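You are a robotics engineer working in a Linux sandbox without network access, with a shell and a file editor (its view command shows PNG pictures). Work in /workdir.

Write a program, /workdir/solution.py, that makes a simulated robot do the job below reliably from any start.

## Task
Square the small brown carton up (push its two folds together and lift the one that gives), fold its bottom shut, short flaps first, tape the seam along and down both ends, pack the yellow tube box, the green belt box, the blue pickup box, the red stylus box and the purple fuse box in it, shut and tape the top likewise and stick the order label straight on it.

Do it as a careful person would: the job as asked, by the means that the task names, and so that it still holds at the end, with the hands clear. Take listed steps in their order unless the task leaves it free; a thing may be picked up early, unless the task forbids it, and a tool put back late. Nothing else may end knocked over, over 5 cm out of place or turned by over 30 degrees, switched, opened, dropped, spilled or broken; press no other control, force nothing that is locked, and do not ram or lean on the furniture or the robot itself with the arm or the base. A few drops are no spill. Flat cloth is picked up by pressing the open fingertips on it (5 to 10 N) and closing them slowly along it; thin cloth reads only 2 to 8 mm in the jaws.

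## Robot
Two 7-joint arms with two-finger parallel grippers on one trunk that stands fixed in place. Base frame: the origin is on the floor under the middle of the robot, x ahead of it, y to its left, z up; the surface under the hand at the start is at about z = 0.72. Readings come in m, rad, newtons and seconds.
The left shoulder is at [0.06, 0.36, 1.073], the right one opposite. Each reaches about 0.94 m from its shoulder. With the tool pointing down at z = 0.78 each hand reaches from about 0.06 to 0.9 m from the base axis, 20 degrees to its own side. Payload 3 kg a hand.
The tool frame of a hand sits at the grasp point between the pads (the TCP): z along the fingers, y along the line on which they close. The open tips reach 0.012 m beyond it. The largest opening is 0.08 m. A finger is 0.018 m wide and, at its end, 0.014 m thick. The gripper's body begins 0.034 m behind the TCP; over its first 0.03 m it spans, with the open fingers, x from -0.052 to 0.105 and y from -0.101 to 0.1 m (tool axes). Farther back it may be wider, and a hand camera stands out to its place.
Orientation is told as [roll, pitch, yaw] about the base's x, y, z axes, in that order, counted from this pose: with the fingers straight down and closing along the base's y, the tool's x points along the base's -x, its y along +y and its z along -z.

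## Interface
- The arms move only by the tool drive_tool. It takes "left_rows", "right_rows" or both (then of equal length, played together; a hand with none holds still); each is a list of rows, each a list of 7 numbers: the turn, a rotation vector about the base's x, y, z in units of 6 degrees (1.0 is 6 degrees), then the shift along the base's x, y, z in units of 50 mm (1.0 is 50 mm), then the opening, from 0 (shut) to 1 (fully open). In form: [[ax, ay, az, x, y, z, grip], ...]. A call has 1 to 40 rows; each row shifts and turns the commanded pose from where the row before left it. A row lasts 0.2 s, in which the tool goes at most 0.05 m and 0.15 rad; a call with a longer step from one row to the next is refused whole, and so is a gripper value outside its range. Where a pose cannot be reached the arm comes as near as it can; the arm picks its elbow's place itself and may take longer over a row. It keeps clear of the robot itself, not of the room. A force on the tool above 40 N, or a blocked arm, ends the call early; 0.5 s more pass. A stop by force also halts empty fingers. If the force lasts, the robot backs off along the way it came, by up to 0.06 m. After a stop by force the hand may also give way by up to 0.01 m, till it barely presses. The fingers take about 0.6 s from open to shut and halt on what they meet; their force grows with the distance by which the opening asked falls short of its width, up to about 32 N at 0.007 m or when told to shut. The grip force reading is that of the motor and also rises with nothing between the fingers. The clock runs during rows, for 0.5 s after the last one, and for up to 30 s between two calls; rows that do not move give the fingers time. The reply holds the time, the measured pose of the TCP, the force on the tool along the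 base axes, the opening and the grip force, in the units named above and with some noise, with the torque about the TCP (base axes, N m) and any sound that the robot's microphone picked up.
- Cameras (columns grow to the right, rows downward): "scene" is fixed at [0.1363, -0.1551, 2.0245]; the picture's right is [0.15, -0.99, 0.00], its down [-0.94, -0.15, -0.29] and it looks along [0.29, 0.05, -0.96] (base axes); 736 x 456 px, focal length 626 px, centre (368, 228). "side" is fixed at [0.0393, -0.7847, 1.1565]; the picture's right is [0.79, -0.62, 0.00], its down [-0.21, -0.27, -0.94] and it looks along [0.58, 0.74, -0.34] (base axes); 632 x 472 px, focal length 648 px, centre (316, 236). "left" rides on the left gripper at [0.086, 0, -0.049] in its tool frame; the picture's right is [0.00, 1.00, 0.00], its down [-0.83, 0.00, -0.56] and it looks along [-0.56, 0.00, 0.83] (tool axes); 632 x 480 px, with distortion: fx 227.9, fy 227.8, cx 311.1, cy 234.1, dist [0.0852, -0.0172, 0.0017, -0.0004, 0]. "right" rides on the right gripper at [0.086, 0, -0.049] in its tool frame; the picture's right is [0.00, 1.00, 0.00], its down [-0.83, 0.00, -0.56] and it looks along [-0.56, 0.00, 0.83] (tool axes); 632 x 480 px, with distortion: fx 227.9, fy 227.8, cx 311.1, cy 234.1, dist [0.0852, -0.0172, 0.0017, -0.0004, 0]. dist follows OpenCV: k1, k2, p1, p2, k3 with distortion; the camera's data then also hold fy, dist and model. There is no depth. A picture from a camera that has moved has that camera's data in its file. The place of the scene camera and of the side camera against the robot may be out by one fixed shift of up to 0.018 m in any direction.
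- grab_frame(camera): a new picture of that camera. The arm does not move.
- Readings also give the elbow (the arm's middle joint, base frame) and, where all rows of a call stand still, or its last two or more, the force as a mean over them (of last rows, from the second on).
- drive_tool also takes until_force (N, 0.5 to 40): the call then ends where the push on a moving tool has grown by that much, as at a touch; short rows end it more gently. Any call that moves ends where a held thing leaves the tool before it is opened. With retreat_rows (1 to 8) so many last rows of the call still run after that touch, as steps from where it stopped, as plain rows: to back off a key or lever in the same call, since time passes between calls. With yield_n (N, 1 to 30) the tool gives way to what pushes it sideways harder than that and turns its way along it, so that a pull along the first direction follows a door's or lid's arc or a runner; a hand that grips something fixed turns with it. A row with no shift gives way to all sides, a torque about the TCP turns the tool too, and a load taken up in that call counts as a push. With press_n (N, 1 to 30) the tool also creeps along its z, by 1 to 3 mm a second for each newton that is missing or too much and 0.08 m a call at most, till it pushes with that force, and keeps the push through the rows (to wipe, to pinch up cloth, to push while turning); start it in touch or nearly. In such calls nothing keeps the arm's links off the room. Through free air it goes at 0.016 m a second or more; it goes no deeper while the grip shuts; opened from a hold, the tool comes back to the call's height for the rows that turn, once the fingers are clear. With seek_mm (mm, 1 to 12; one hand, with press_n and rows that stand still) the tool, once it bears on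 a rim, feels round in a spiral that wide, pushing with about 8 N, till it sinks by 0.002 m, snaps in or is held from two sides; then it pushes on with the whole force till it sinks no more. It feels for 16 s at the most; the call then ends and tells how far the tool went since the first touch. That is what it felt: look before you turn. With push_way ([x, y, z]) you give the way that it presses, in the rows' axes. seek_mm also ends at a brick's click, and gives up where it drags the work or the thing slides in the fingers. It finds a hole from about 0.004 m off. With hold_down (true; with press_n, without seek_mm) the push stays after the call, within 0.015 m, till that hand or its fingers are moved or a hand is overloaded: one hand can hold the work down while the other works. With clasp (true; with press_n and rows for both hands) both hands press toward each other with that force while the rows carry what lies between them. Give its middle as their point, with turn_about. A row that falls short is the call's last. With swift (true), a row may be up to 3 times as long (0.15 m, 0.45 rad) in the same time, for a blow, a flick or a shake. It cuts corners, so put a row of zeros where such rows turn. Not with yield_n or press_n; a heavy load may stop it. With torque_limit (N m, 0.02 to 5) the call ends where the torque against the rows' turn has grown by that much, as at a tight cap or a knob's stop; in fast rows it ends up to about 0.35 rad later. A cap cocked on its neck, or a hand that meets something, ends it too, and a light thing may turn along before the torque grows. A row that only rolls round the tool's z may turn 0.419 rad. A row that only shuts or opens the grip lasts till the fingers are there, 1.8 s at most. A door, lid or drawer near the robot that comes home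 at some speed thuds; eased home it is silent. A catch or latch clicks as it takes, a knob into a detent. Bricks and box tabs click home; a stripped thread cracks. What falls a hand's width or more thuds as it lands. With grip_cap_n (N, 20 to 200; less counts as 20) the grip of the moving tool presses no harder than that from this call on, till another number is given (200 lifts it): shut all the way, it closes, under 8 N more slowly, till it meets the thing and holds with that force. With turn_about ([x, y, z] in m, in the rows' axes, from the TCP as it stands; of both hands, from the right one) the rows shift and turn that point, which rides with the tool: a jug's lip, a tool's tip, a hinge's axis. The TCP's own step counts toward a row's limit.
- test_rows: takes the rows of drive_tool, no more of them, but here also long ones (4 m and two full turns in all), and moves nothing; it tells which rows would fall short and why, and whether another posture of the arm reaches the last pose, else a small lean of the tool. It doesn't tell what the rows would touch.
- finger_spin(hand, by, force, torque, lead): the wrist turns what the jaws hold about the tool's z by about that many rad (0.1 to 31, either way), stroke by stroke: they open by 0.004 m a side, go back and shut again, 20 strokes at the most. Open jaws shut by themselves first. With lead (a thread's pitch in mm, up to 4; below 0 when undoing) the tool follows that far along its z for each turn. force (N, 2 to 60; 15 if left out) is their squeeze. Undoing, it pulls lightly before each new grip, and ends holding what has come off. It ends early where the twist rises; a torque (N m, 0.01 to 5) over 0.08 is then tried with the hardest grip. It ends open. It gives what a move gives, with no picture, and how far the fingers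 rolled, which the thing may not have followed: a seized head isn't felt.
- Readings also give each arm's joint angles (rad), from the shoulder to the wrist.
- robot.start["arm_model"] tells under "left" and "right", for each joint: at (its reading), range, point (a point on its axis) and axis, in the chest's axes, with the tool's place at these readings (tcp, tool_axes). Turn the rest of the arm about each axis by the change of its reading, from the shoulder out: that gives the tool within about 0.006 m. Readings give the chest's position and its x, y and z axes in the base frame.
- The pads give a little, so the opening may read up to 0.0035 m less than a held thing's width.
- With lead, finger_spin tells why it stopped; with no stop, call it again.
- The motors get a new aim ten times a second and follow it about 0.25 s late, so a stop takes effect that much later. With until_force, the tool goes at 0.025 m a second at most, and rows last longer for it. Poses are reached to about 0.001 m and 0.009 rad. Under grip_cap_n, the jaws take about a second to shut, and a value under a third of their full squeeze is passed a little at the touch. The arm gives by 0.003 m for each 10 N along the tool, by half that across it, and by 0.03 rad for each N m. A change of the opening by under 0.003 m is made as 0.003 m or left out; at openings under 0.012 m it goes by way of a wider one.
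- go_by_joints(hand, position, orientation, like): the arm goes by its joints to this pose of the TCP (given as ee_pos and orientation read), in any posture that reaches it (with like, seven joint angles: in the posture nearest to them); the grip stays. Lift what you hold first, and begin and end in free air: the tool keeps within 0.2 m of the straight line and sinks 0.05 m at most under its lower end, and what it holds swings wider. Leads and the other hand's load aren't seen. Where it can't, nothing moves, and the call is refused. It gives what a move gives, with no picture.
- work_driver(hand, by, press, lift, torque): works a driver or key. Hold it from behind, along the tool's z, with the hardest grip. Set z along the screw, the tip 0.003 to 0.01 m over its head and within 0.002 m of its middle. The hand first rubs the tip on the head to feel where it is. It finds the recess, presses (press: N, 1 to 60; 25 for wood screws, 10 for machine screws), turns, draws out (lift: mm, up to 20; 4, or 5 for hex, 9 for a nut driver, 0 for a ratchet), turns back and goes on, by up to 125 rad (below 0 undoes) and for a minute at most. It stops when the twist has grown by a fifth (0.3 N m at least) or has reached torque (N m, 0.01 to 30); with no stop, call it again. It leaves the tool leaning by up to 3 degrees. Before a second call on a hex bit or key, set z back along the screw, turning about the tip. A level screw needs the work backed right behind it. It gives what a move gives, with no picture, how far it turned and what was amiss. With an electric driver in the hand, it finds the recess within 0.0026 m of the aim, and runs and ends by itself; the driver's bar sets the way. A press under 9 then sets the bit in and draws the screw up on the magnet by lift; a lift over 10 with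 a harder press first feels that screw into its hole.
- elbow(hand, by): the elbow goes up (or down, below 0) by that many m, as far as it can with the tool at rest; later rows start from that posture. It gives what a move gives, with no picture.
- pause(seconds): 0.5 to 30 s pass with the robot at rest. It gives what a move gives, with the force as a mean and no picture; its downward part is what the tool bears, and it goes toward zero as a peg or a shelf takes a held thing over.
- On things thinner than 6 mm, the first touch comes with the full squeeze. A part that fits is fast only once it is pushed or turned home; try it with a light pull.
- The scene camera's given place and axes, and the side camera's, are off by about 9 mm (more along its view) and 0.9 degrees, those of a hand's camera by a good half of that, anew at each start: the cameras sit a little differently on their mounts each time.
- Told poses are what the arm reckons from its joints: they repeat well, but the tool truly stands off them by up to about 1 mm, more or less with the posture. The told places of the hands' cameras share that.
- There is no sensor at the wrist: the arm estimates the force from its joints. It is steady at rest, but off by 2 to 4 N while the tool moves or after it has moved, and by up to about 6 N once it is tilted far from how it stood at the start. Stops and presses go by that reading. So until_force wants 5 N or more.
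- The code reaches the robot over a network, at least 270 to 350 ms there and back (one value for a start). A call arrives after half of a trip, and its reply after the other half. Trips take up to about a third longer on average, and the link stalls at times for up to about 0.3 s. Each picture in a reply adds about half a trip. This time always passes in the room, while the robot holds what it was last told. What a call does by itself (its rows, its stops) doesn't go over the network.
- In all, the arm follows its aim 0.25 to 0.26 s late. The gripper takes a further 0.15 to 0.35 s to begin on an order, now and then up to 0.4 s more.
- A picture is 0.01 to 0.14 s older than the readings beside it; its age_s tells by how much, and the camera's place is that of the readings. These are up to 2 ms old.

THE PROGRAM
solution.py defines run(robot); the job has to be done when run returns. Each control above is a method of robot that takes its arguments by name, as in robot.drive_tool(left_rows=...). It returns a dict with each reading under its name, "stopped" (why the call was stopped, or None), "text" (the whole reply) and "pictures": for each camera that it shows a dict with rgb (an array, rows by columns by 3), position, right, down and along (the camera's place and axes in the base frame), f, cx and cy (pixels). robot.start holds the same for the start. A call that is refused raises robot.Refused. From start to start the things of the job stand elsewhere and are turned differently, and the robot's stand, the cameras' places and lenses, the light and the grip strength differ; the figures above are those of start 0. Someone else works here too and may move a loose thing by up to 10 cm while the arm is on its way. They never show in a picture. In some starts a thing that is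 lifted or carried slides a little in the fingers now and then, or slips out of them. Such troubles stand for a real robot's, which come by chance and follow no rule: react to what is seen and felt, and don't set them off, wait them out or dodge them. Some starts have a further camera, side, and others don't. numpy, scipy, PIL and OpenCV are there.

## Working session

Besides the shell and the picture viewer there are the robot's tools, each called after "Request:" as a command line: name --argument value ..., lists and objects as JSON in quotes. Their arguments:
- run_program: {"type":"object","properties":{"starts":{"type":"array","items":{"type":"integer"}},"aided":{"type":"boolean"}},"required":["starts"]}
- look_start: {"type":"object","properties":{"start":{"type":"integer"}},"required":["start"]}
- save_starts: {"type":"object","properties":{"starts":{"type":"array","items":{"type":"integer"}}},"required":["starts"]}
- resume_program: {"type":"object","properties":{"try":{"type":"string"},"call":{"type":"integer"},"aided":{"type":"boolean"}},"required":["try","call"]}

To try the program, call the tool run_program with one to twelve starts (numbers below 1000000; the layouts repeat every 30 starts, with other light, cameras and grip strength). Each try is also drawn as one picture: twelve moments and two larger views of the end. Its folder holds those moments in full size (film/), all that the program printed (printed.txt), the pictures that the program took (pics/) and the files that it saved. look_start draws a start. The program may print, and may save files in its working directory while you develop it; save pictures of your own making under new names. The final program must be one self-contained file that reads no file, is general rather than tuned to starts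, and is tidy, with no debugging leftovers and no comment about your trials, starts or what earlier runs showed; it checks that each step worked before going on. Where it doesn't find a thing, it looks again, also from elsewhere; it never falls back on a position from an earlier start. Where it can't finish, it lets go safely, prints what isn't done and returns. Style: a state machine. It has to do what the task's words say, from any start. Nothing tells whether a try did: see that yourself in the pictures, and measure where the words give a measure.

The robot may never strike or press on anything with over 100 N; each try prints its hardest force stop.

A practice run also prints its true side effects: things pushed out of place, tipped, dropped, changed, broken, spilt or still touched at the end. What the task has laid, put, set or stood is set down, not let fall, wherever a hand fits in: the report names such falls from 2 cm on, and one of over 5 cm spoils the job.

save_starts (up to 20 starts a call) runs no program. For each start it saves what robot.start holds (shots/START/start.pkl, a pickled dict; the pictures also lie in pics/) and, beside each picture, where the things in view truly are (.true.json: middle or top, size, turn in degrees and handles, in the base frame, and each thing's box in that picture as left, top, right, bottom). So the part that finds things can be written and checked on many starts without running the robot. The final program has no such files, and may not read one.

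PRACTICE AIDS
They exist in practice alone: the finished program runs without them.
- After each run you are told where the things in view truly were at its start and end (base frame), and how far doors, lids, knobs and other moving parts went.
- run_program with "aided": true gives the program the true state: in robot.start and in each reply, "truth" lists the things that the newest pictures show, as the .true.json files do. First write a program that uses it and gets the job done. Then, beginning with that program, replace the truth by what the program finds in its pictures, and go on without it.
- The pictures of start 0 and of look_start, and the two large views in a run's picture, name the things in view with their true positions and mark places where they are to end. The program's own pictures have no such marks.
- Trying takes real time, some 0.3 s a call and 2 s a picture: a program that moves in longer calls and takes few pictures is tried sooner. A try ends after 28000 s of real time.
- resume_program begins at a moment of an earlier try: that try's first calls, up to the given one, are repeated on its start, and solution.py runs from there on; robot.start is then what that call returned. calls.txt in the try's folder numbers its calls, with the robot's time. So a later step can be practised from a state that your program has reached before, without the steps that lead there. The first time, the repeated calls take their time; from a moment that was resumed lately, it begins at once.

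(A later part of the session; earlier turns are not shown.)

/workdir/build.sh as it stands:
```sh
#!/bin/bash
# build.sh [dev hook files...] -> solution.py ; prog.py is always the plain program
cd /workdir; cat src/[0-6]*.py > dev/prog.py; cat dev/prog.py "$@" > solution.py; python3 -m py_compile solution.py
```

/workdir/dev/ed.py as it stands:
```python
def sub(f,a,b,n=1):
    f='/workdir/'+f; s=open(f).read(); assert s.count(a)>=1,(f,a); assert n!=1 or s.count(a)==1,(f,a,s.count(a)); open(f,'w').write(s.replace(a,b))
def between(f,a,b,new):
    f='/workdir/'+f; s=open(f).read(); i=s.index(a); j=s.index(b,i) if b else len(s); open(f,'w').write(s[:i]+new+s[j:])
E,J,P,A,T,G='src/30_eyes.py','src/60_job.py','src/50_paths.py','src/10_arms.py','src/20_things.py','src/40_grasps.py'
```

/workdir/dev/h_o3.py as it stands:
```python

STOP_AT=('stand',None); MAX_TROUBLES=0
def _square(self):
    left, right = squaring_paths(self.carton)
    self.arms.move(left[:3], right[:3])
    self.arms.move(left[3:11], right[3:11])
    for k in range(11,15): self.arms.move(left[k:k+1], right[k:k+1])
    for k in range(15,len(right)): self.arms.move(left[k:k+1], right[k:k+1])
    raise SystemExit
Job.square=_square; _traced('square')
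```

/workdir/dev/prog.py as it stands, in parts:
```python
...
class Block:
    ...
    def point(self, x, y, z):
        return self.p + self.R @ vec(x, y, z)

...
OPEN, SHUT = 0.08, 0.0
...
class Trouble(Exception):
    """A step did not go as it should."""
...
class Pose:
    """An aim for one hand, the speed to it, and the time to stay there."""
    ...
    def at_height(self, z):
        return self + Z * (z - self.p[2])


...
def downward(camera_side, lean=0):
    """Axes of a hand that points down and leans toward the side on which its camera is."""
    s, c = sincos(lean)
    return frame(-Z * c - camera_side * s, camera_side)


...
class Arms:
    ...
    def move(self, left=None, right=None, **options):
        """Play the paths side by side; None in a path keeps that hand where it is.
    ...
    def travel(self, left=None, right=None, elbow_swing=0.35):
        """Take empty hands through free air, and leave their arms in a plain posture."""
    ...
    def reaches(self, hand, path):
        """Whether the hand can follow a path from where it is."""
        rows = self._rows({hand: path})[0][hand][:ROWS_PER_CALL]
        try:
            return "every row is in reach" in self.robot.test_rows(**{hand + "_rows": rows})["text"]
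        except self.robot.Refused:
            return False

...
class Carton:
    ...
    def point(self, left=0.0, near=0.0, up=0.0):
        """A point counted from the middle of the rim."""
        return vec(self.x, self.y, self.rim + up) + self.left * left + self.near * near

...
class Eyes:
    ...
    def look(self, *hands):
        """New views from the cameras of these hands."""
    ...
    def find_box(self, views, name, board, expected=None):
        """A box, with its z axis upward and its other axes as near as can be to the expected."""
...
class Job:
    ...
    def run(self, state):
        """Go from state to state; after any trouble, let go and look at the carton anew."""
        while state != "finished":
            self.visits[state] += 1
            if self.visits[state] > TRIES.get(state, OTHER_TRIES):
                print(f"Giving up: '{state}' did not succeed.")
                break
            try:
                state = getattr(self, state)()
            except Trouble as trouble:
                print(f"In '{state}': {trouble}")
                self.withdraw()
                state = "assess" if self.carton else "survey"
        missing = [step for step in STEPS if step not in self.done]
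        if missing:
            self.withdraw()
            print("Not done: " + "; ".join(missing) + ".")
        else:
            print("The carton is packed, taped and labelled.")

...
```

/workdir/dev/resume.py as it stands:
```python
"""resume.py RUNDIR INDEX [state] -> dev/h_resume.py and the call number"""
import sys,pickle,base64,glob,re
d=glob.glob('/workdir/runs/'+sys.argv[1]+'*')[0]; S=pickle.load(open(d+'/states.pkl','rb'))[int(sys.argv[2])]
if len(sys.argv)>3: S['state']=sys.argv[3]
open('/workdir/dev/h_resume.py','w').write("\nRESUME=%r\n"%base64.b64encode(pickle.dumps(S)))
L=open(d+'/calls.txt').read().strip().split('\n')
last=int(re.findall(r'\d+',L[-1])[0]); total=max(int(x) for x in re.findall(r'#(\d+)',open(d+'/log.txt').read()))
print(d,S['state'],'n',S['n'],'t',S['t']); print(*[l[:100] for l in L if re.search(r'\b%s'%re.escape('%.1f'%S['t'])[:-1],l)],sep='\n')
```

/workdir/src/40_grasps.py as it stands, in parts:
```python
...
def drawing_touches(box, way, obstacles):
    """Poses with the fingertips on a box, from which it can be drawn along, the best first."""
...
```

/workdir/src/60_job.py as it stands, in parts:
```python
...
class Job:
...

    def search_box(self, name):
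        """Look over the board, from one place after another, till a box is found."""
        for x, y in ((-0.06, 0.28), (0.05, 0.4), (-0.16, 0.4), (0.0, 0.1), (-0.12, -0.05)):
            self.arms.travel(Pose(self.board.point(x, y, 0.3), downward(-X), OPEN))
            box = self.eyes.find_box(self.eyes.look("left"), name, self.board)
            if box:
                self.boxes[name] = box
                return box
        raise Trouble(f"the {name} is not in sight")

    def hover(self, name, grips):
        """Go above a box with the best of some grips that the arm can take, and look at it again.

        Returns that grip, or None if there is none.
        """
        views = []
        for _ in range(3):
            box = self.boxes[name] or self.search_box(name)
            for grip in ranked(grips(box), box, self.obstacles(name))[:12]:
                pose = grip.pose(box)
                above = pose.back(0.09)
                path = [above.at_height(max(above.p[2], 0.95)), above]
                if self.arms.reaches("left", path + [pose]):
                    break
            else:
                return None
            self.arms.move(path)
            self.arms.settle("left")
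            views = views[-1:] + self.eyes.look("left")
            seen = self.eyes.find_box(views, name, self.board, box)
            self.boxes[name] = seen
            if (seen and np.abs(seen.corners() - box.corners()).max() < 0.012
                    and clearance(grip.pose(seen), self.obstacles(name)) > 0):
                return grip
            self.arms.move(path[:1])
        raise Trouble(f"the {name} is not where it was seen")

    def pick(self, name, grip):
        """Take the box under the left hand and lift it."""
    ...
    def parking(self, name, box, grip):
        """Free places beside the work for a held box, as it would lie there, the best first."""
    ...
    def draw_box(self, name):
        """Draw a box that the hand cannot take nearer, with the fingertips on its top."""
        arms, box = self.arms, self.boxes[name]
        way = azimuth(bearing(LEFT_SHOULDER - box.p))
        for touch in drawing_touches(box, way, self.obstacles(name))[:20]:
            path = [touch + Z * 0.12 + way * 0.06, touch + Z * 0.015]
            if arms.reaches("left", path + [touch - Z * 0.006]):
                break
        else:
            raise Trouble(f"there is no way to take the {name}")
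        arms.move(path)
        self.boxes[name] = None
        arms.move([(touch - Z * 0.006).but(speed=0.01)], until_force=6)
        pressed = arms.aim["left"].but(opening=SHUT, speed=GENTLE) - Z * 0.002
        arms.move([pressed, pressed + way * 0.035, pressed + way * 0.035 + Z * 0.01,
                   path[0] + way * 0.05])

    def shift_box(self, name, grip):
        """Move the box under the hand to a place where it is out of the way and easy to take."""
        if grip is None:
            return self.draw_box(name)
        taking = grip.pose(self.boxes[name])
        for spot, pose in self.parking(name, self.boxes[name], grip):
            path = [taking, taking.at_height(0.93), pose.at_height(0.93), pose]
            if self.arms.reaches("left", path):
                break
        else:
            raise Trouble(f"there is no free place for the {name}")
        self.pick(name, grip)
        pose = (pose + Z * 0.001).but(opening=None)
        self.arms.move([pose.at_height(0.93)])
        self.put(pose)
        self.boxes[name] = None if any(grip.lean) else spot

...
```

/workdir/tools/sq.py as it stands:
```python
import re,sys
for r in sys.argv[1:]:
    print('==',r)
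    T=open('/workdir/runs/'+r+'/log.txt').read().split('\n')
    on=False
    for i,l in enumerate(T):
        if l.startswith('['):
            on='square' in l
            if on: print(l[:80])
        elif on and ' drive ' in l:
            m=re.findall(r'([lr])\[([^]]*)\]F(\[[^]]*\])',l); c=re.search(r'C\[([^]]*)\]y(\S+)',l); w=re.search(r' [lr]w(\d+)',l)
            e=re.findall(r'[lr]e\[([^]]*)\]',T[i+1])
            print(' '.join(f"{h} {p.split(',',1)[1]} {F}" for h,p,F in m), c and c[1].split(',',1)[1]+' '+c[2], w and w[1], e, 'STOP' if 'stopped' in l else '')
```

```bash
cd /workdir && export OMP_NUM_THREADS=1 && python3 - <<'E'
exec(open('dev/ed.py').read())
between(J,'''    def search_box(self, name):''','''    def hover(self''','''    def search_box(self, name):
        """Look over the board till a box is found, and note where others have got to."""
        for x, y in ((-0.06, 0.28), (0.05, 0.4), (-0.16, 0.4), (0.0, 0.1), (-0.12, -0.05)):
            self.arms.travel(Pose(self.board.point(x, y, 0.3), downward(-X), OPEN))
            views = self.eyes.look("left")
            for other, known in self.boxes.items():
                seen = self.eyes.find_box(views, other, self.board)
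                if seen and (known is None or np.linalg.norm(seen.p - known.p) > 0.025):
                    self.boxes[other] = seen
            if self.boxes[name]:
                return self.boxes[name]
        raise Trouble(f"the {name} is not in sight")

''')
sub(J,'''        for touch in drawing_touches(box, way''','''        if arms.aim["left"].p[2] < 0.94:
            arms.move([arms.aim["left"].at_height(0.95)])
        for touch in drawing_touches(box, way''')
between(J,'''        if grip is None:
            return self.draw_box(name)''','''        self.pick(name, grip)
        pose = (pose''','''        box = self.boxes[name]
        for spot, pose in self.parking(name, box, grip) if grip else ():
            taking = grip.pose(box)
            path = [taking, taking.at_height(0.93), pose.at_height(0.93), pose]
            if self.arms.reaches("left", path):
                break
        else:
            return self.draw_box(name)
''')
E
grep -n "def draw_box" -A42 src/60_job.py; python3 tools/sq.py 103_start4029 103_start4020 103_start4022 | cut -c1-220
```

```text
629:    def draw_box(self, name):
630-        """Draw a box that the hand cannot take nearer, with the fingertips on its top."""
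631-        arms, box = self.arms, self.boxes[name]
632-        way = azimuth(bearing(LEFT_SHOULDER - box.p))
633-        if arms.aim["left"].p[2] < 0.94:
634-            arms.move([arms.aim["left"].at_height(0.95)])
635-        for touch in drawing_touches(box, way, self.obstacles(name))[:20]:
636-            path = [touch + Z * 0.12 + way * 0.06, touch + Z * 0.015]
637-            if arms.reaches("left", path + [touch - Z * 0.006]):
638-                break
639-        else:
640-            raise Trouble(f"there is no way to take the {name}")
641-        arms.move(path)
642-        self.boxes[name] = None
643-        arms.move([(touch - Z * 0.006).but(speed=0.01)], until_force=6)
644-        pressed = arms.aim["left"].but(opening=SHUT, speed=GENTLE) - Z * 0.002
645-        arms.move([pressed, pressed + way * 0.035, pressed + way * 0.035 + Z * 0.01,
646-                   path[0] + way * 0.05])
647-
648-    def shift_box(self, name, grip):
649-        """Move the box under the hand to a place where it is out of the way and easy to take."""
650-        box = self.boxes[name]
651-        for spot, pose in self.parking(name, box, grip) if grip else ():
652-            taking = grip.pose(box)
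653-            path = [taking, taking.at_height(0.93), pose.at_height(0.93), pose]
654-            if self.arms.reaches("left", path):
655-                break
656-        else:
657-            return self.draw_box(name)
658-        self.pick(name, grip)
659-        pose = (pose + Z * 0.001).but(opening=None)
660-        self.arms.move([pose.at_height(0.93)])
661-        self.put(pose)
662-        self.boxes[name] = None if any(grip.lean) else spot
663-
664-    def clear(self):
665-        """Move the boxes out of the space that the work needs."""
666-        self.arms.move(right=[lookout(self.carton, -1, 0.3).but(R=downward(-X))])
667-        for name, box in list(self.boxes.items()):
668-            if self.in_the_way(box or self.search_box(name)):
669-                self.shift_box(name, self.hover(name, moving_grips))
670-        return "assess"
671-
== 103_start4029
[3] square t=103 lying 0.536 -0.151 y-0.1 s87 [0 0 0 0]
l 0.0303,0.7441 [1,1,1] r -0.2875,0.7567 [1,-1,-1] -0.082,0.732 -90t0 2 ['-0.8,-0.2,-0.4', '-0.1,-0.7,-1.1'] 
l 0.0251,0.7442 [-2,22,7] r -0.2814,0.757 [1,-21,-2] -0.084,0.732 -90t0 2 ['0.6,9.6,-0.3', '0.1,-9.6,-0.8'] 
l -0.0419,0.7468 [2,12,-2] r -0.2849,0.8707 [-1,-6,7] -0.157,0.737 -91t3 64 [] 
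l -0.0592,0.7471 [1,10,-1] r -0.2846,0.8792 [1,-5,6] -0.174,0.738 -91t3 73 ['1.3,5.0,-1.3', '1.4,-2.0,2.2'] 
l -0.0557,0.7457 [1,2,0] r -0.278,0.8754 [0,-2,-2] -0.172,0.732 -90t0 70 [] STOP
l -0.022,1.0599 [1,2,0] -0.133,0.732 -90t0 31 ['0.1,0.2,-0.1'] 
r -0.2784,1.061 [2,-1,-3] -0.133,0.732 -90t0 31 ['-0.1,-0.4,1.0'] 
[5] square t=139 lying 0.539 -0.192 y-0.2 s59 [0 0 0 0]
l -0.0212,0.7475 [0,3,2] r -0.3194,0.8208 [1,-1,-3] -0.133,0.732 -90t0 31 ['-0.5,-0.0,0.7', '-0.2,-0.1,-0.3'] 
l -0.0917,0.7501 [1,12,5] r -0.3164,0.8789 [0,-5,7] -0.206,0.732 -90t0 69 ['2.3,4.2,1.7', '0.5,-2.1,1.9'] 
l -0.0612,0.7883 [1,0,0] r -0.2632,0.8825 [-2,-1,13] -0.206,0.732 -91t0 91 ['-1.0,-0.3,-0.1', '0.5,0.0,6.0'] 
l -0.017,0.9079 [1,0,1] r -0.268,0.901 [0,1,-2] -0.206,0.732 -91t0 87 [] 
l -0.017,0.9079 [1,0,1] r -0.2796,0.9313 [1,-1,-2] -0.206,0.732 -91t0 87 ['-0.4,-1.1,-0.5', '-0.9,0.1,-0.8'] 
== 103_start4020
[1] square t=18 lying 0.527 -0.151 y-0.4 s88 [0 0 0 0]
l 0.0304,0.7444 [-1,1,0] r -0.2866,0.7561 [0,0,-1] -0.084,0.732 -90t0 2 ['-0.6,0.2,-0.1', '-0.4,0.3,-0.5'] 
l 0.0253,0.7445 [-1,23,4] r -0.2804,0.7563 [-1,-21,-1] -0.083,0.732 -91t0 2 ['1.5,10.1,0.0', '-0.6,-8.5,-0.3'] 
l -0.036,0.7483 [4,12,-2] r -0.2847,0.866 [-3,-7,6] -0.15,0.738 -91t4 61 [] 
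l -0.0598,0.7484 [2,10,-2] r -0.284,0.8786 [-1,-3,4] -0.174,0.738 -91t4 73 ['2.2,4.7,-0.0', '-0.1,-1.2,1.6'] 
l -0.0294,0.7883 [3,0,-2] r -0.2317,0.8817 [-2,-1,13] -0.173,0.732 -91t0 91 ['-0.5,0.1,-0.1', '0.3,-0.0,5.2'] 
l 0.015,0.9088 [3,2,0] r -0.2358,0.9015 [0,-1,-2] -0.176,0.732 -91t0 87 [] 
l 0.015,0.9087 [4,0,0] r -0.2472,0.9306 [-2,-1,-2] -0.176,0.732 -91t0 87 ['-0.1,-0.5,0.3', '-0.7,1.0,-1.5'] 
== 103_start4022
[3] square t=67 lying 0.635 -0.000 y-0.0 s88 [0 0 0 0]
l 0.1808,0.7441 [1,0,0] r -0.1374,0.7566 [0,2,1] 0.067,0.732 -90t0 2 ['0.5,-0.2,-0.4', '-0.9,-1.1,-1.0'] 
l 0.1746,0.7429 [1,17,1] r -0.1313,0.7564 [0,-16,2] 0.066,0.732 -90t0 2 ['0.7,8.6,-1.6', '0.5,-10.0,-1.2'] 
l 0.114,0.7479 [-1,12,-2] r -0.1355,0.8659 [1,-6,6] 0.0,0.737 -92t3 60 [] 
l 0.0896,0.747 [-2,9,-3] r -0.1351,0.8785 [0,-2,5] -0.025,0.737 -92t3 72 ['1.1,3.3,-1.4', '0.3,-3.0,1.5'] 
l 0.1197,0.7872 [-1,0,-2] r -0.0825,0.8824 [2,0,12] -0.023,0.732 -90t0 90 ['-0.3,-1.6,-1.2', '0.7,-1.5,5.9'] 
l 0.165,0.9075 [0,-1,-2] r -0.086,0.9007 [0,1,1] -0.023,0.732 -90t0 87 [] 
l 0.165,0.9074 [0,-1,-2] r -0.0976,0.9305 [0,1,0] -0.023,0.732 -90t0 86 ['0.0,-1.3,-1.0', '-0.6,-0.1,-1.6'] 
```

```bash
cd /workdir && grep -n "def opening_paths" -A75 src/50_paths.py
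```

```text
16:def opening_paths(carton, firmness=1.0):
17-    """Both hands push the folds together while the right one lifts its fold.
18-
19-    A flat carton opens only under a firm push and a slow lift; else it rises like a plank.
20-    """
21-    Q, begin = rot(Z, carton.yaw), max(2.0, 90 - carton.skew)
22-
23-    def squeeze(angle):
24-        return np.interp(angle, [8, 16, 25, 40, 70],
25-                         [0.01 * firmness, 0.007 * firmness, 0.005, 0.002, 0.001])
26-
27-    def pusher(angle, push):
28-        lean, z = np.clip(angle - 16, 0, 42), np.interp(angle, [20, 50], [0.0025, 0.0035])
29-        s, c = sincos(lean)
30-        heel = min(2 * FINGER_EDGE, (0.0065 - z) / max(s, 1e-6)) * c
31-        y = LENGTH + WIDTH * sincos(angle)[1] + heel - push
32-        return tip(carton.right_fold + Q @ vec(0, y, z), Q @ downward(-Y, -lean), SHUT,
33-                   x=-FINGER_EDGE)
34-
35-    def lifter(angle, push):
36-        y = push - np.interp(angle, [2, 70], [0, 0.002])
37-        return fold_pad(carton, y, WIDTH * sincos(angle)[0] - 0.0017, 12)
38-
39-    left, right = ([pose + Z * 0.1, pose + Z * 0.012, pose.but(speed=0.02)]
40-                   for pose in (pusher(begin, -0.005), lifter(begin, -0.005)))
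41-    for angle in [begin] + [a for a in (5, 8, 12, 16, 20, 25, 30, 40, 50, 60, 68) if a > begin]:
42-        speed = GENTLE if angle == begin else np.interp(angle, [12, 30], [0.008, 0.03])
43-        left.append(pusher(angle, squeeze(angle)).but(speed=speed, wait=0.4 * (angle == begin)))
44-        right.append(lifter(angle, squeeze(angle)).but(speed=speed))
45-    return left, right
46-
47-
48-def fold_pad(carton, y, z, roll):
49-    """The right hand with its outer finger at the lifted fold and the inner one over the top."""
50-    Q = rot(Z, carton.yaw)
51-    return tip(carton.right_fold + Q @ vec(-0.015, y, CARD + z), Q @ rot(X, roll) @ downward(-X),
52-               OPEN, y=-OPEN / 2)
53-
54-
55-def bending_paths(carton, pusher):
56-    """The right hand presses the opened carton on the board and bends it on past square.
57-
58-    The left fingers part as they leave, so that the fold slips off them. Card springs back, so it
59-    is held well beyond the square for a while.
60-    """
61-    first = max(71.5, 93 - carton.skew)
62-
63-    def bender(angle, up, **how):
64-        s, c = sincos(angle)
65-        return fold_pad(carton, WIDTH * (sincos(first)[1] - c), WIDTH * s + up, 3).but(**how)
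66-
67-    left = [None] + [(pusher + carton.left * y + Z * z).but(opening=opening) for y, z, opening in (
68-        (0.006, 0, 0.02), (0.013, 0, 0.044), (0.022, 0.01, 0.044), (0.035, 0.04, 0.044),
69-        (0.06, 0.09, 0.044), (0.08, 0.16, 0.044))]
70-    right = [bender(first + angle, up, speed=0.008)
71-             for angle, up in ((0, -0.0055), (1.5, -0.006), (3.5, -0.007))]
72-    right += [bender(first + 7.5, -0.007, speed=GENTLE), bender(92, -0.006, speed=0.06)]
73-    right += [bender(angle, up, speed=SLOW)
74-              for angle, up in ((102, -0.005), (112, -0.004), (124, -0.003))]
75-    right += [bender(133, -0.002, speed=GENTLE, wait=4.0)]
76-    right += [bender(angle, up, speed=SLOW) for angle, up in (
77-        (125, 0.002), (110, 0.004), (100, 0.008), (90, 0.02), (85, 0.05))]
78-    return left, right
79-
80-
81-def short_flap_path(carton, side, end, peak, hold):
82-    """Fingertips drag a short flap (end 1 near, -1 far) inward by its edge and on past level."""
83-    along = azimuth(carton.yaw - carton.skew) * side
84-    inward = -end * side * np.cross(Z, along)
85-    hinge = carton.point(0, end * SHORT_HINGE, -SHORT_DROP) + along * 0.03
86-    begin = carton.flaps[(1 - end) // 2]
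87-
88-    def at(reach, up, **how):
89-        return tip(hinge + inward * reach + Z * up, downward(along, -12), SHUT, **how)
90-
91-    def arc(angle, **how):
```

```bash
cd /workdir && export OMP_NUM_THREADS=1 && python3 - <<'E'
exec(open('dev/ed.py').read())
sub(J,'''        for spot, pose in self.parking(name, box, grip) if grip else ():
''','''        places = self.parking(name, box, grip) if grip else []
        for spot, pose in places:
''')
E
echo "
STOP_AT=('fold_short','upright'); MAX_TROUBLES=6" > dev/h_o3.py; python3 dev/resume.py 103_start4026 19 | cut -c1-100; ./build.sh dev/h_log.py dev/h_cmp.py dev/h_o3.py dev/h_resume.py; sed -n 40,83p dev/h_log.py | cut -c1-200
```

```text
/workdir/runs/103_start4026 pack n 107 t 297.9
105 297.9 s go_by_joints
                _JOINTS.write('%d %s %s %s %s %s\n'%(s.n,s.state,*[np.round(r[h+k],2).tolist() for k in ('_joint angles','_elbow') for h in HANDS])); _JOINTS.flush()
                hs=[h for h in HANDS if h+'_rows' in k or k.get('hand')==h]
                log('  #%d t%.0f'%(s.n,s.t),name[:5],*[f"{h[0]}{r[h+'_ee_pos']}F{np.round(r[h+'_wrist_force']).astype(int).tolist()}w{r[h+'_gripper_width']}".replace(', ',',') for h in hs],r['stopped'
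            return r
        return call
_KEEP=('board','carton','boxes','done','gun_home','gun_slide','strips','inspected')
def _traced(name):
    f=getattr(Job,name)
    def g(self):
        spy=self.arms.robot; spy.state=name
        _SAVED.append(dict(n=spy.n,t=spy.t,state=name,aim=_flat(self.arms.aim),eyes=_flat({k:v for k,v in vars(self.eyes).items() if k in('mounts','casts')}),truth=dict(_TRUTH),**{k:_pk.loads(_pk.dump
        _pk.dump(_SAVED,open('states.pkl','wb'))
        c=self.carton
        log('[%d] %s t=%.0f'%(len(_SAVED)-1,name,spy.t),c and '%s %.3f %.3f y%.1f s%.0f %s'%(c.posture,c.x,c.y,c.yaw,c.skew,np.round(c.flaps).astype(int)))
        if name==STOP_AT[0] and (STOP_AT[1] is None or c.posture==STOP_AT[1]): raise SystemExit
        try: return f(self)
        except Trouble as e:
            log('  TROUBLE',e); _TROUBLES.append(e)
            if len(_TROUBLES)>MAX_TROUBLES:
                for cam in ('scene','left','right'): spy.grab_frame(camera=cam)
                print('stop at',name,e); raise SystemExit
            raise
    setattr(Job,name,g)
for _n in 'survey assess clear square stand fold_short fold_long tape inspect_tape tip_over set_upright spread pack label press_label inspect_label raise_flaps stow_gun pin inspect_flaps'.split():
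    if hasattr(Job,_n): _traced(_n)
_move0=Arms.move
def _move(self,left=None,right=None,**o):
    r=_move0(self,left,right,**o); j=self.robot.job; out=[]
    for h,p in zip(HANDS,(left,right)):
        if p:
            m,a=self.pose(h),self.aim[h]; out.append(h[0]+'e'+str(np.round((m.p-a.p)*1000,1).tolist())+str(np.round(np.degrees(rotvec(m.R@a.R.T)),1).tolist()))
    if j.gun_slide is not None and right:
        m=self.pose('right'); c=j.carton; d=m.p+m.R@(ROLLER+j.gun_slide)-c.point(); g=_TRUTH.get('red tape gun')
        out.append('roller l%.1f n%.1f u%.1f'%(d@c.left*1000,d@c.near*1000,d[2]*1000))
        F=vec(*self.reading['right_wrist_force']); out.append('Fn%.1f Fz%.1f Tz%.2f'%(F@c.near,F[2],vec(*self.reading['right_ft_torque'])@m.R[:,2])); G=self.reading['right_grasp_force']
        if g and g['seen']==self.robot.n: out.append('gun'+str(np.round((vec(*g['centre'])-m.p)@m.R*1000).astype(int).tolist()))
    log('  #%d ~'%self.robot.n,' '.join(out).replace(', ',','),'G%.0f'%self.reading['right_grasp_force'])
    return r
def _stepwise(self,left=None,right=None,**o):
    if self.robot.state not in STEPWISE or o: return _move(self,left,right,**o)
    for a,b in itertools.zip_longest(left or [],right or []):
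        if a or b: _move(self,a and [a],b and [b])
Arms.move=_stepwise; STEPWISE=()
STOP_AT=(None,None); MAX_TROUBLES=0; _TROUBLES=[]; RESUME=None
```

Request:
resume_program --try "103_start4026" --call 105 --aided true

```text
start 4026: the program ran to its end; ended at 527 s after 123 calls; force stops 0; side effects: none; picture: runs/104_start4026/film.png
truly, at the start (base frame, m): small brown carton middle [0.635, -0.082, 0.732], turned -90.0 degrees; yellow tube box middle [0.854, 0.085, 0.742], turned 112.0 degrees; small brown carton inside top [0.598, -0.083, 0.801], turned -90.0 degrees; green belt box middle [0.705, 0.105, 0.741], turned -90.0 degrees; blue pickup box middle [0.819, 0.2, 0.745], turned 20.0 degrees; red stylus box middle [0.62, 0.07, 0.743], turned -90.0 degrees; purple fuse box middle [0.554, 0.093, 0.741], turned 40.0 degrees; order label middle [0.723, -0.408, 0.805], turned -90.0 degrees; small brown carton back wall middle [0.635, -0.217, 0.74], turned to 178.0 degrees (shut 90.0, open 0.0); small brown carton back bottom flap middle [0.557, -0.217, 0.74], turned to 0.0 degrees (shut 90.0, open 0.0); small brown carton right bottom flap middle [0.561, -0.25, 0.734], turned to -0.0 degrees (shut 90.0, open 0.0); small brown carton back top flap middle [0.713, -0.217, 0.74], turned to 0.0 degrees (shut 90.0, open 0.0); packing job board middle [0.66, -0.2, 0.725], turned -90.0 degrees; label feeder middle [0.761, -0.408, 0.767], turned -90.0 degrees; small brown carton front bottom flap middle [0.557, -0.082, 0.732], turned to 0.0 degrees (shut 90.0, open 0.0); small brown carton left wall middle [0.635, -0.05, 0.738], turned to 2.0 degrees (shut 90.0, open 0.0)
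truly, at the end (base frame, m): small brown carton middle [0.611, -0.19, 0.775], turned 179.0 degrees; yellow tube box middle [0.657, -0.114, 0.754], turned 179.0 degrees; small brown carton inside top [0.612, -0.121, 0.738], turned 179.0 degrees; green belt box middle [0.657, -0.115, 0.782], turned -1.0 degrees; blue pickup box middle [0.551, -0.116, 0.754], turned -91.0 degrees; red stylus box middle [0.595, -0.134, 0.747], turned 89.0 degrees; purple fuse box middle [0.552, -0.117, 0.782], turned 179.0 degrees; order label middle [0.723, -0.408, 0.805], turned -90.0 degrees; small brown carton back top flap middle [0.607, -0.017, 0.823], turned to -82.2 degrees (shut 90.0, open 0.0); small brown carton front top flap middle [0.611, -0.224, 0.823], turned to -81.9 degrees (shut 90.0, open 0.0); small brown carton left top flap middle [0.711, -0.121, 0.849], turned to 0.0 degrees (shut 90.0, open 0.0); small brown carton right top flap middle [0.507, -0.12, 0.849], turned to 0.3 degrees (shut 90.0, open 0.0); small brown carton back wall middle [0.606, -0.051, 0.775], turned to 92.9 degrees (shut 90.0, open 0.0); small brown carton left wall middle [0.711, -0.121, 0.775], turned to 87.1 degrees (shut 90.0, open 0.0); small brown carton right wall middle [0.507, -0.119, 0.775], turned to 87.1 degrees (shut 90.0, open 0.0); packing job board middle [0.66, -0.2, 0.725], turned -90.0 degrees
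truly, parts that move: small brown carton back wall turns from 90 (shut) to 0 (open) degrees: 178 at the start, 89.2 to 178 on the way, 92.9 at the end; small brown carton back bottom flap turns from 90 (shut) to 0 (open) degrees: 0 at the start, -1.5 to 90.3 on the way, 90.2 at the end; small brown carton right bottom flap turns from 90 (shut) to 0 (open) degrees: -0 at the start, -0 to 90.5 on the way, 89.9 at the end; small brown carton back top flap turns from 90 (shut) to 0 (open) degrees: 0 at the start, -100.3 to 2.1 on the way, -82.2 at the end; small brown carton front bottom flap turns from 90 (shut) to 0 (open) degrees: 0 at the start, 0 to 90.4 on the way, 90.2 at the end; small brown carton left wall turns from 90 (shut) to 0 (open) degrees: 2 at the start, 2 to 90.8 on the way, 87.1 at the end; small brown carton left bottom flap turns from 90 (shut) to 0 (open) degrees: 0 at the start, 0 to 90 on the way, 89.9 at the end; small brown carton left top flap turns from 90 (shut) to 0 (open) degrees: 0 at the start, 0 to 0 on the way, 0 at the end
```

```bash
cd /workdir; grep -v "~ \|find_carton\|shows_inside" runs/104_start4026/log.txt | sed 's/  C\[.*//; s/stopped in row/STOP/' | cut -c1-150 | grep -v " r\[" | head -40
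```

```text
[0] pack t=298 upright 0.609 -0.121 y89.5 s-3 [  1   0 -84 -83]
  #110 t305 drive l[0.9048,0.1284,0.7829]F[1,-2,-1]w0.0
  #111 t308 drive l[0.9056,0.1281,0.7692]F[1,-1,0]w0.0 STOP 10 (left hand): the force on the tool changed by as much as was asked; the commanded pose 
  #112 t312 drive l[0.7988,0.1586,0.8883]F[1,-3,-1]w0.0
[1] pack t=312 upright 0.609 -0.121 y89.5 s-3 [  1   0 -84 -83]
  #113 t318 drive l[0.6582,-0.1216,0.9784]F[1,-1,-1]w0.08
  #115 t321 drive l[0.6094,-0.171,0.9788]F[0,-1,-1]w0.08
  #116 t323 go_by l[0.608,-0.1708,0.9788]F[1,-2,-1]w0.08
  #118 t328 drive l[0.5984,0.0796,1.0293]F[0,0,-1]w0.08
  #119 t329 go_by l[0.5984,0.0794,1.03]F[1,-1,-2]w0.08
  see find_box [1.0] 0s ('yellow', [88.7, 11.7, 73.7], 'yaw-64', 'tilt0', 'h0.034', [-1.5, 1.4, 0.0], 115.0, 0)
  see find_box [0.73, 0.72, 0.72, 0.73, 0.88, 0.9, 0.9, 0.44] 1s ('green ', [70.0, 10.5, 75.3], 'yaw2', 'tilt0', 'h0.045', [-4.8, 0.4, 11.5], -90.0, 0
  see find_box [0.97] 0s ('blue p', [81.7, 20.2, 74.4], 'yaw115', 'tilt15', 'h0.034', [-2.4, 1.5, -1.2], 20.0, 16)
  see find_box [0.75, 0.75, 0.75, 0.75, 0.75, 0.75, 0.75, 0.81] 1s ('red st', [62.0, 7.0, 74.5], 'yaw94', 'tilt0', 'h0.030', [0.2, -0.3, 2.0], -90.0, 
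  see find_box [0.93] 0s ('purple', [55.2, 9.3, 74.1], 'yaw40', 'tilt0', 'h0.022', [-1.6, 0.0, 0.0], 40.0, 0)
  #122 t336 drive l[0.8448,0.1634,0.8374]F[1,-2,-2]w0.052
  see find_box [1.0] 0s ('yellow', [88.9, 11.7, 73.7], 'yaw-65', 'tilt0', 'h0.034', [0.6, 0.8, 0.0], 115.0, 0)
  #125 t339 drive l[0.865,0.1518,0.7816]F[1,-1,0]w0.052
  #126 t342 drive l[0.8738,0.1453,0.7544]F[0,0,0]w0.052
  #127 t344 drive l[0.8738,0.1456,0.7536]F[1,-1,-1]w0.0347
  #128 t346 drive l[0.8735,0.1451,0.9295]F[1,-1,-3]w0.0347
  #129 t348 drive l[0.6834,0.2921,0.9303]F[1,-1,0]w0.0347
  #130 t350 drive l[0.6839,0.293,0.7771]F[1,0,-1]w0.0347
  #131 t352 drive l[0.6837,0.2924,0.7581]F[0,0,-1]w0.0347
  #132 t354 drive l[0.6833,0.3014,0.9602]F[0,-1,0]w0.0447
[2] pack t=354 upright 0.609 -0.121 y89.5 s-3 [  1   0 -84 -83]
  #134 t357 drive l[0.684,0.2669,0.8461]F[0,-1,0]w0.0517
  see find_box [0.87, 0.79, 0.79, 0.55, 0.52, 0.52] 1s ('yellow', [68.1, 26.0, 73.7], 'yaw-91', 'tilt0', 'h0.034', [0.7, -0.1, 0.0], 88.0, 0)
  #136 t359 drive l[0.6805,0.2668,0.7846]F[1,-1,-2]w0.0517
  #137 t362 drive l[0.6806,0.2674,0.7549]F[0,0,-1]w0.0517
  #138 t364 drive l[0.6806,0.2674,0.7549]F[0,0,-1]w0.0328
  #139 t366 drive l[0.6805,0.2675,0.93]F[1,1,-2]w0.0328
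  #140 t369 drive l[0.6515,-0.1126,0.9391]F[0,0,-1]w0.0328
  #143 t372 drive l[0.6502,-0.1139,0.8076]F[0,0,-1]w0.0328
  #144 t374 drive l[0.6504,-0.1137,0.7883]F[0,-1,0]w0.0328
  #145 t376 drive l[0.6508,-0.1132,0.9609]F[0,-1,-2]w0.0428
[3] pack t=376 upright 0.607 -0.121 y89.1 s-4 [  3   0 -85 -82]
  #148 t381 drive l[0.7045,0.1121,0.8422]F[0,0,-2]w0.0628
  see find_box [0.99] 0s ('green ', [70.6, 10.4, 74.1], 'yaw90', 'tilt0', 'h0.022', [1.0, -0.5, 0.0], -90.0, 0)
  #150 t383 drive l[0.7057,0.1125,0.7812]F[1,0,-2]w0.0628
```

```bash
cd /workdir && export OMP_NUM_THREADS=1 && python3 dev/resume.py 103_start4044 20 | cut -c1-100; echo "
STOP_AT=('fold_short','upright'); MAX_TROUBLES=6" > dev/h_o3.py; ./build.sh dev/h_log.py dev/h_cmp.py dev/h_o3.py dev/h_resume.py
```

```text
/workdir/runs/103_start4044 pack n 125 t 354.5
124 354.5 s drive_tool
125 354.8 s grab_frame
```

Request:
resume_program --try "103_start4044" --call 124 --aided true

```text
start 4044: the program ran to its end; ended at 592 s after 123 calls; force stops 0; side effects: none; picture: runs/105_start4044/film.png
truly, at the start (base frame, m): small brown carton middle [0.635, 0.018, 0.732], turned -90.0 degrees; yellow tube box middle [0.785, 0.205, 0.747], turned -90.0 degrees; small brown carton inside top [0.598, 0.017, 0.801], turned -90.0 degrees; green belt box middle [0.705, 0.205, 0.741], turned -90.0 degrees; blue pickup box middle [0.807, 0.302, 0.744], turned 14.0 degrees; red stylus box middle [0.777, 0.012, 0.743], turned 10.0 degrees; purple fuse box middle [0.564, 0.176, 0.741], turned -50.0 degrees; order label middle [0.723, -0.308, 0.805], turned -90.0 degrees; small brown carton left bottom flap middle [0.561, 0.05, 0.738], turned to 0.0 degrees (shut 90.0, open 0.0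); small brown carton back bottom flap middle [0.557, -0.117, 0.74], turned to 0.0 degrees (shut 90.0, open 0.0); small brown carton back wall middle [0.635, -0.117, 0.74], turned to 178.0 degrees (shut 90.0, open 0.0); small brown carton right bottom flap middle [0.561, -0.15, 0.734], turned to -0.0 degrees (shut 90.0, open 0.0); small brown carton front bottom flap middle [0.557, 0.018, 0.732], turned to 0.0 degrees (shut 90.0, open 0.0); small brown carton left wall middle [0.635, 0.05, 0.738], turned to 2.0 degrees (shut 90.0, open 0.0); small brown carton back top flap middle [0.713, -0.117, 0.74], turned to 0.0 degrees (shut 90.0, open 0.0); packing job board middle [0.66, -0.1, 0.725], turned -90.0 degrees
truly, at the end (base frame, m): small brown carton middle [0.608, -0.109, 0.775], turned 179.0 degrees; yellow tube box middle [0.657, -0.034, 0.754], turned -2.0 degrees; small brown carton inside top [0.61, -0.04, 0.738], turned 179.0 degrees; green belt box middle [0.655, -0.033, 0.782], turned -1.0 degrees; blue pickup box middle [0.548, -0.034, 0.754], turned -92.0 degrees; red stylus box middle [0.594, -0.052, 0.747], turned -92.0 degrees; purple fuse box middle [0.551, -0.034, 0.782], turned 178.0 degrees; order label middle [0.723, -0.308, 0.805], turned -90.0 degrees; small brown carton front top flap middle [0.607, -0.143, 0.822], turned to -83.4 degrees (shut 90.0, open 0.0); small brown carton back top flap middle [0.606, 0.064, 0.823], turned to -82.2 degrees (shut 90.0, open 0.0); small brown carton left top flap middle [0.708, -0.042, 0.849], turned to 0.0 degrees (shut 90.0, open 0.0); small brown carton right top flap middle [0.505, -0.037, 0.849], turned to 0.1 degrees (shut 90.0, open 0.0); small brown carton back wall middle [0.605, 0.03,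 0.775], turned to 92.9 degrees (shut 90.0, open 0.0); small brown carton left wall middle [0.708, -0.042, 0.775], turned to 87.1 degrees (shut 90.0, open 0.0); small brown carton right wall middle [0.505, -0.037, 0.775], turned to 87.1 degrees (shut 90.0, open 0.0); small brown carton front bottom flap middle [0.609, -0.074, 0.732], turned to 90.2 degrees (shut 90.0, open 0.0)
truly, parts that move: small brown carton left bottom flap turns from 90 (shut) to 0 (open) degrees: 0 at the start, 0 to 90 on the way, 89.9 at the end; small brown carton back bottom flap turns from 90 (shut) to 0 (open) degrees: 0 at the start, -1.5 to 90.3 on the way, 90.2 at the end; small brown carton back wall turns from 90 (shut) to 0 (open) degrees: 178 at the start, 88.8 to 178 on the way, 92.9 at the end; small brown carton right bottom flap turns from 90 (shut) to 0 (open) degrees: -0 at the start, -0 to 90.1 on the way, 89.9 at the end; small brown carton front bottom flap turns from 90 (shut) to 0 (open) degrees: 0 at the start, -1.1 to 90.4 on the way, 90.2 at the end; small brown carton left wall turns from 90 (shut) to 0 (open) degrees: 2 at the start, 2 to 91.3 on the way, 87.1 at the end; small brown carton back top flap turns from 90 (shut) to 0 (open) degrees: 0 at the start, -117.2 to 2.1 on the way, -82.2 at the end; small brown carton left top flap turns from 90 (shut) to 0 (open) degrees: 0 at the start, 0 to 0 on the way, 0 at the end
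In 'pack': the fingers met something at the green belt box
```

```bash
cd /workdir && grep -n "btf-1[01]" runs/103_start4044/log.txt runs/105_start4044/log.txt | cut -c1-260 | head
```

```text
runs/103_start4044/log.txt:178:  #105 t322 drive l[0.5902,0.0814,0.8087]F[-1,-2,2]w0.0 r[0.5854,-0.1589,0.8087]F[1,-1,0]w0.0  C[0.608,-0.109,0.775]y179t90 bbf90 btf-117 bw93 fbf90 ftf-119 rbf90 rw87
```

```bash
cd /workdir && sed -n 288,506p src/60_job.py
```

```text
            rising = sweeping_path(carton, -1, 58, lambda angle: np.interp(
                angle, [-70, -20, 30], [0.05, 0, -0.048]))
            shutting = [long_flap_push(carton, -1, angle, -0.048, 0.052) for angle in (72, 86)]
            shutting.append(long_flap_push(carton, -1, 90, -0.048, 0.052, -0.004, GENTLE))
            pinning = [seam_pin(carton, -25, 0.06) + left * 0.02, seam_pin(carton, -25, 0.04),
                       seam_pin(carton, -25, 0.004, speed=SLOW)]
            pinning += [seam_pin(carton, angle, speed=SLOW) for angle in (0, 20, 40, 60, 75, 87)]
            pinning.append(seam_pin(carton, 90, -0.007, speed=GENTLE))
        else:
            rising = dragging_path(carton, -1, 60)
            shutting = [long_flap_drag(carton, -1, angle) for angle in (75, 88)]
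            pinning = dragging_path(carton, 1, 90) + [long_flap_drag(carton, 1, 90, 0.0065, GENTLE)]
        hold = tip(carton.point(0.029, 0, 0.001 - SHORT_DROP), downward(left, 12), OPEN,
                   x=FINGER_EDGE, speed=0.08)
        arms.move([(hold + Z * 0.1).but(speed=FAST), (hold + Z * 0.04).but(speed=0.15), hold],
                  rising)
        arms.move([(hold + Z * 0.04 + left * 0.005).but(speed=FAST),
                   (hold + Z * 0.1 + left * 0.05).but(speed=FAST)], [None, None] + shutting)
        if upright:     # the left flap lies too far out for the pin to get behind it
            arms.move(sweeping_path(carton, 1, 60, lambda angle: -0.03)
                      + [long_flap_push(carton, 1, 30, -0.03, gap=0.02, speed=FAST)])
            arms.travel(Pose(carton.point(0.14, 0.04, 0.14), downward(azimuth(carton.yaw + 45), 5)),
                        elbow_swing=math.pi)
        arms.move(pinning)
        lifted = (shutting[-1] + Z * 0.03 - left * 0.01).but(speed=SLOW)
        arms.move(right=[lifted, (lifted + Z * 0.09 - left * 0.12).but(speed=FAST)])
        self.carton = replace(carton, flaps=ALL_SHUT)
        return "inspect_flaps"

    def pin(self):
        """Hold the long flaps down again, a finger on each, after they were let go."""
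        carton, held_by_tape = self.carton, min(self.carton.flaps[2:]) > FOLDED
        self.arms.move(right=[lookout(carton, -1, 0.3)])
        shutting = [straddling(carton, angle, speed=0.03) for angle in (30, 44, 55, 65, 75, 85)]
        self.arms.move([straddling(carton, 30, 0.07), straddling(carton, 30, 0.012, speed=SLOW),
                        *shutting, straddling(carton, 90, -0.007, speed=GENTLE)])
        self.carton = replace(carton, flaps=ALL_SHUT)
        return "tape" if held_by_tape else "inspect_flaps"

    def inspect_flaps(self):
        """See from two places that the left hand holds both long flaps shut."""
        views = []
        for distance in (0.2, 0.3):
            self.arms.move(right=[lookout(self.carton, -1, distance)])
            self.arms.settle("right")
            views += self.eyes.look("right")
        self.see_carton(views)
        if min(self.carton.flaps[2:]) < FOLDED:
            raise Trouble("the long flaps are not shut")
        self.done.add(FOLD_TOP if self.carton.posture == "upright" else FOLD_BOTTOM)
        return "tape"

    def spread(self):
        """Bend the long top flaps outward, to make room for the hand that packs."""
        carton = self.carton
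        self.arms.move(spreading_path(carton, 1), spreading_path(carton, -1))
        self.carton = replace(carton, flaps=carton.flaps[:2] + (-85, -85))
        return "assess"

    def raise_flaps(self):
        """Sweep the spread flaps up again, to get at a box that has come to lie under one."""
        carton, (s, c) = self.carton, sincos(self.carton.flaps[0])
        for side in (1, -1):
            worker, holder = HANDS[::side]
            hold = Pose(carton.point(-0.03 * side, SHORT_HINGE - 0.055 * s, 0.055 * c - SHORT_DROP),
                        downward(azimuth(carton.yaw - carton.skew) * -side), 0.04)
            self.pinch([hold + Z * 0.1, hold.but(speed=0.08)], holder)
            path = sweeping_path(carton, side, 28, lambda angle: -0.03 if side > 0 else 0.04)
            self.arms.move(**{worker: path + [path[-1].but(wait=3.0), path[-1].back(0.15)]})
            self.arms.move(**{holder: [hold.but(wait=0.2), hold + Z * 0.06,
                                       lookout(carton, -side)]})
        self.carton = replace(carton, flaps=carton.flaps[:2] + (0, 0))
        return "assess"

    # Tape

    def search_gun(self):
        """Look for the gun, from one place after another."""
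        for x, y, z in ((-0.03, -0.3, 0.22), (-0.1, -0.22, 0.27), (0.02, -0.22, 0.27),
                        (-0.1, -0.4, 0.27)):
            self.arms.travel(right=Pose(self.board.point(x, y, z), downward(-X), OPEN))
            gun = self.eyes.find_gun(self.eyes.look("right"), self.board)
            if gun:
                self.gun_home = self.gun_home or gun
                return gun
        raise Trouble("the tape gun is not in sight")

    def drag_gun(self, gun):
        """Slide the gun back to its place with the fingertips on its hub."""
        start, end = (tip(place.point(*HUB), place.R @ downward(-X), 0.04)
                      for place in (gun, self.gun_home))
        self.arms.move(right=[self.arms.aim["right"] + Z * 0.03, start + Z * 0.07, start + Z * 0.01,
                              (start - Z * 0.004).but(speed=GENTLE),
                              (end - Z * 0.004).but(speed=0.04), end + Z * 0.1])

    def take_gun(self):
        """Grip the handle with a finger against the roll, which braces the gun in the hand."""
        arms = self.arms
        self.done.discard(STOW_GUN)
        for _ in range(3):
            gun = self.search_gun()
            behind = gun_grasp(gun) + gun.R[:, 0] * 0.008
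            arms.move(right=[behind + Z * 0.1, behind + Z * 0.057])
            if not arms.move(right=[behind.but(speed=GENTLE)], until_force=8):
                break
            self.drag_gun(gun)
        else:
            raise Trouble("there is no room for the fingers at the gun's handle")
        grasp = gun_grasp(gun) - gun.R[:, 0] * 0.001
        arms.move(right=[grasp.but(speed=GENTLE), grasp.but(opening=SHUT, wait=0.4)])
        if abs(arms.width("right") - 0.022) > 0.004:
            raise Trouble("the gun's handle is not between the fingers")
        self.gun_slide = np.zeros(3)
        lifting = gun_lifting(gun)
        arms.move(right=lifting + [lifting[-1].at_height(1.0) + X * 0.02, self.gun_beside()])

    def gun_beside(self):
        pose = gun_pose(self.carton, 0, 0, 0.05, 90, FAST) - self.carton.left * 0.22
        return pose.at_height(max(1.0, pose.p[2]))

    def return_gun(self):
        """Lay the gun back in its place, if the right hand has it."""
        arms = self.arms
        if self.gun_slide is None or not arms.holds("right"):
            return
        home = replace(self.gun_home, p=self.gun_home.point(self.gun_slide[0], 0, 0.001))
        now, beside = arms.aim["right"], self.gun_beside()
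        steep, *lowering = gun_lifting(home)[::-1]
        down = gun_grasp(home)
        path = [steep.at_height(1.0).but(speed=FAST) + X * 0.02]
        if (now.p - beside.p) @ self.carton.left > 0.05:
            path = [now.at_height(beside.p[2] + 0.03).but(speed=SLOW), beside] + path
        laying = [steep + Z * 0.012, steep.but(speed=GENTLE), *lowering,
                  down.but(opening=SHUT, speed=GENTLE, wait=0.2), down, down + Z * 0.2]
        with suppress(OutOfReach):
            arms.move(right=path)
        if not arms.reaches("right", laying):
            arms.unwind("right", path[-1])
        arms.move(right=laying)
        self.gun_slide = None
        arms.travel(right=Pose(home.p + vec(-0.04, 0.04, 0.28), downward(-X)))

    def stow_gun(self):
        """Make sure that the gun lies in its place."""
        gun, home = self.search_gun(), self.gun_home
        off = np.linalg.norm(gun.p - home.p)
        if off < 0.02 and np.linalg.norm(rotvec(gun.R @ home.R.T)) < 0.2:
            self.done.add(STOW_GUN)
        else:
            self.take_gun()
            self.return_gun()
        return self.next_step()

    def tape(self):
        """Run the gun up the far end, along the seam and down the near end, and cut the tape.

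        On the near end the roller's push pries the jaws apart, so the grip sets how hard it can
        be: hard enough to lay tape, but not to shove the carton. A weak grip gets better leverage
        from a flatter handle, and a strong one is eased.
        """
        arms, carton = self.arms, self.carton

        def at(*place, **how):
            return gun_pose(carton, self.gun_slide, *place, **how)

        for leeway in (0.003, 0.003, 0.01, 0.01):
            self.take_gun()
            arms.lift_elbow("right", 1.25)      # keeps the wrist off the leaflet
            arms.move(right=[at(-0.135, 0.04, 97, speed=FAST, wait=0.2)])
            slide = self.eyes.find_gun_slide()
            if slide is not None and slide[0] < leeway and abs(slide[2]) < 2 * leeway:
                self.gun_slide = slide
                arms.hold_down(15)
                arms.move(right=[at(-0.127, -0.03, 97, speed=0.12),
                                 at(-0.12, -0.064, 97, speed=SLOW),
                                 at(0.008 - END_WALL, -0.064, 97, speed=0.03),
                                 at(0.026 - END_WALL, -0.006, 97, speed=0.06),
                                 at(-0.105, 0.018, 97)])
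                if "rip" in arms.heard:
                    break
            self.return_gun()
        else:
            raise Trouble("the tape does not catch")
        arms.move(right=[at(-0.088, 0.018, 88), at(-0.085, 0.009, 87, speed=GENTLE),
                         at(-0.05, 0.009, 86)])
        pin = arms.aim["left"].but(opening=OPEN)
        arms.move([pin + Z * 0.05])
        arms.settle("left")
        arms.move([pin + Z * 0.07 + carton.left * 0.14, side_pin(carton, 0.05) + carton.left * 0.04,
                   None, side_pin(carton, 0.01, speed=SLOW),
                   side_pin(carton, -0.005, speed=GENTLE)],
                  [None, None, at(0.04, 0.0085, 85, speed=SLOW)])
        arms.hold_down(24)
        arms.move(right=[at(0.097, 0.008, 82), at(0.112, 0.009, 72),
                         at(0.124, 0.006, 52, speed=SLOW),
                         at(0.122, -0.003, 30, speed=SLOW, wait=0.2)])
        grip = arms.reading["right_grasp_force"]
        speed = np.interp(grip, [24, TAPING_GRIP], [0.14, 0.07])
        for slope in (*range(round(np.interp(grip, [22, TAPING_GRIP], [18, 30])), 29, 3), 30):
            stroke = [at(0.122, -0.003, slope), at(END_WALL - 0.006, -0.004, slope, speed=0.03),
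                      at(END_WALL - 0.012 - slope * 0.0004, -0.052, slope, speed=speed, wait=0.2)]
            if slope == 30 or arms.reaches("right", stroke):
                break
        arms.move(right=stroke + [at(0.112, -0.048, 40), at(0.122, -0.05, 55)],
                  grip_cap_n=TAPING_GRIP)
        self.strips[carton.posture] += 1
        arms.move(right=[at(0.16, -0.035, 55, speed=0.15), at(0.16, 0.1, 80, speed=0.15)],
                  grip_cap_n=FULL_GRIP)
        arms.move([side_pin(carton, 0.06) + carton.left * 0.03], [None, self.gun_beside()])
        arms.travel(lookout(carton, 1, 0.2))
        self.return_gun()
        return "inspect_tape"

    def inspect_tape(self):
        """Look at the seam and at both ends."""
        carton = self.carton
        poses = []
        for side in (1, -1):
            way = unit(carton.left * 0.6 - carton.near) * side
```

```bash
cd /workdir && export OMP_NUM_THREADS=1 && python3 - <<'E'
exec(open('dev/ed.py').read())
sub(J,'''            except Trouble as trouble:
                print(f"In '{state}': {trouble}")''','''            except (Trouble, ValueError) as trouble:    # the latter from a fit that breaks down
                print(f"In '{state}': {trouble}")''')
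E
./build.sh; rm -rf src_106; cp -r src src_106; cmp solution.py dev/prog.py && awk 'length>100' solution.py | wc -l; python3 -m pyflakes solution.py 2>/dev/null | head; grep -n "open(\|truth\|pickle" solution.py | head
```

```text
0
```

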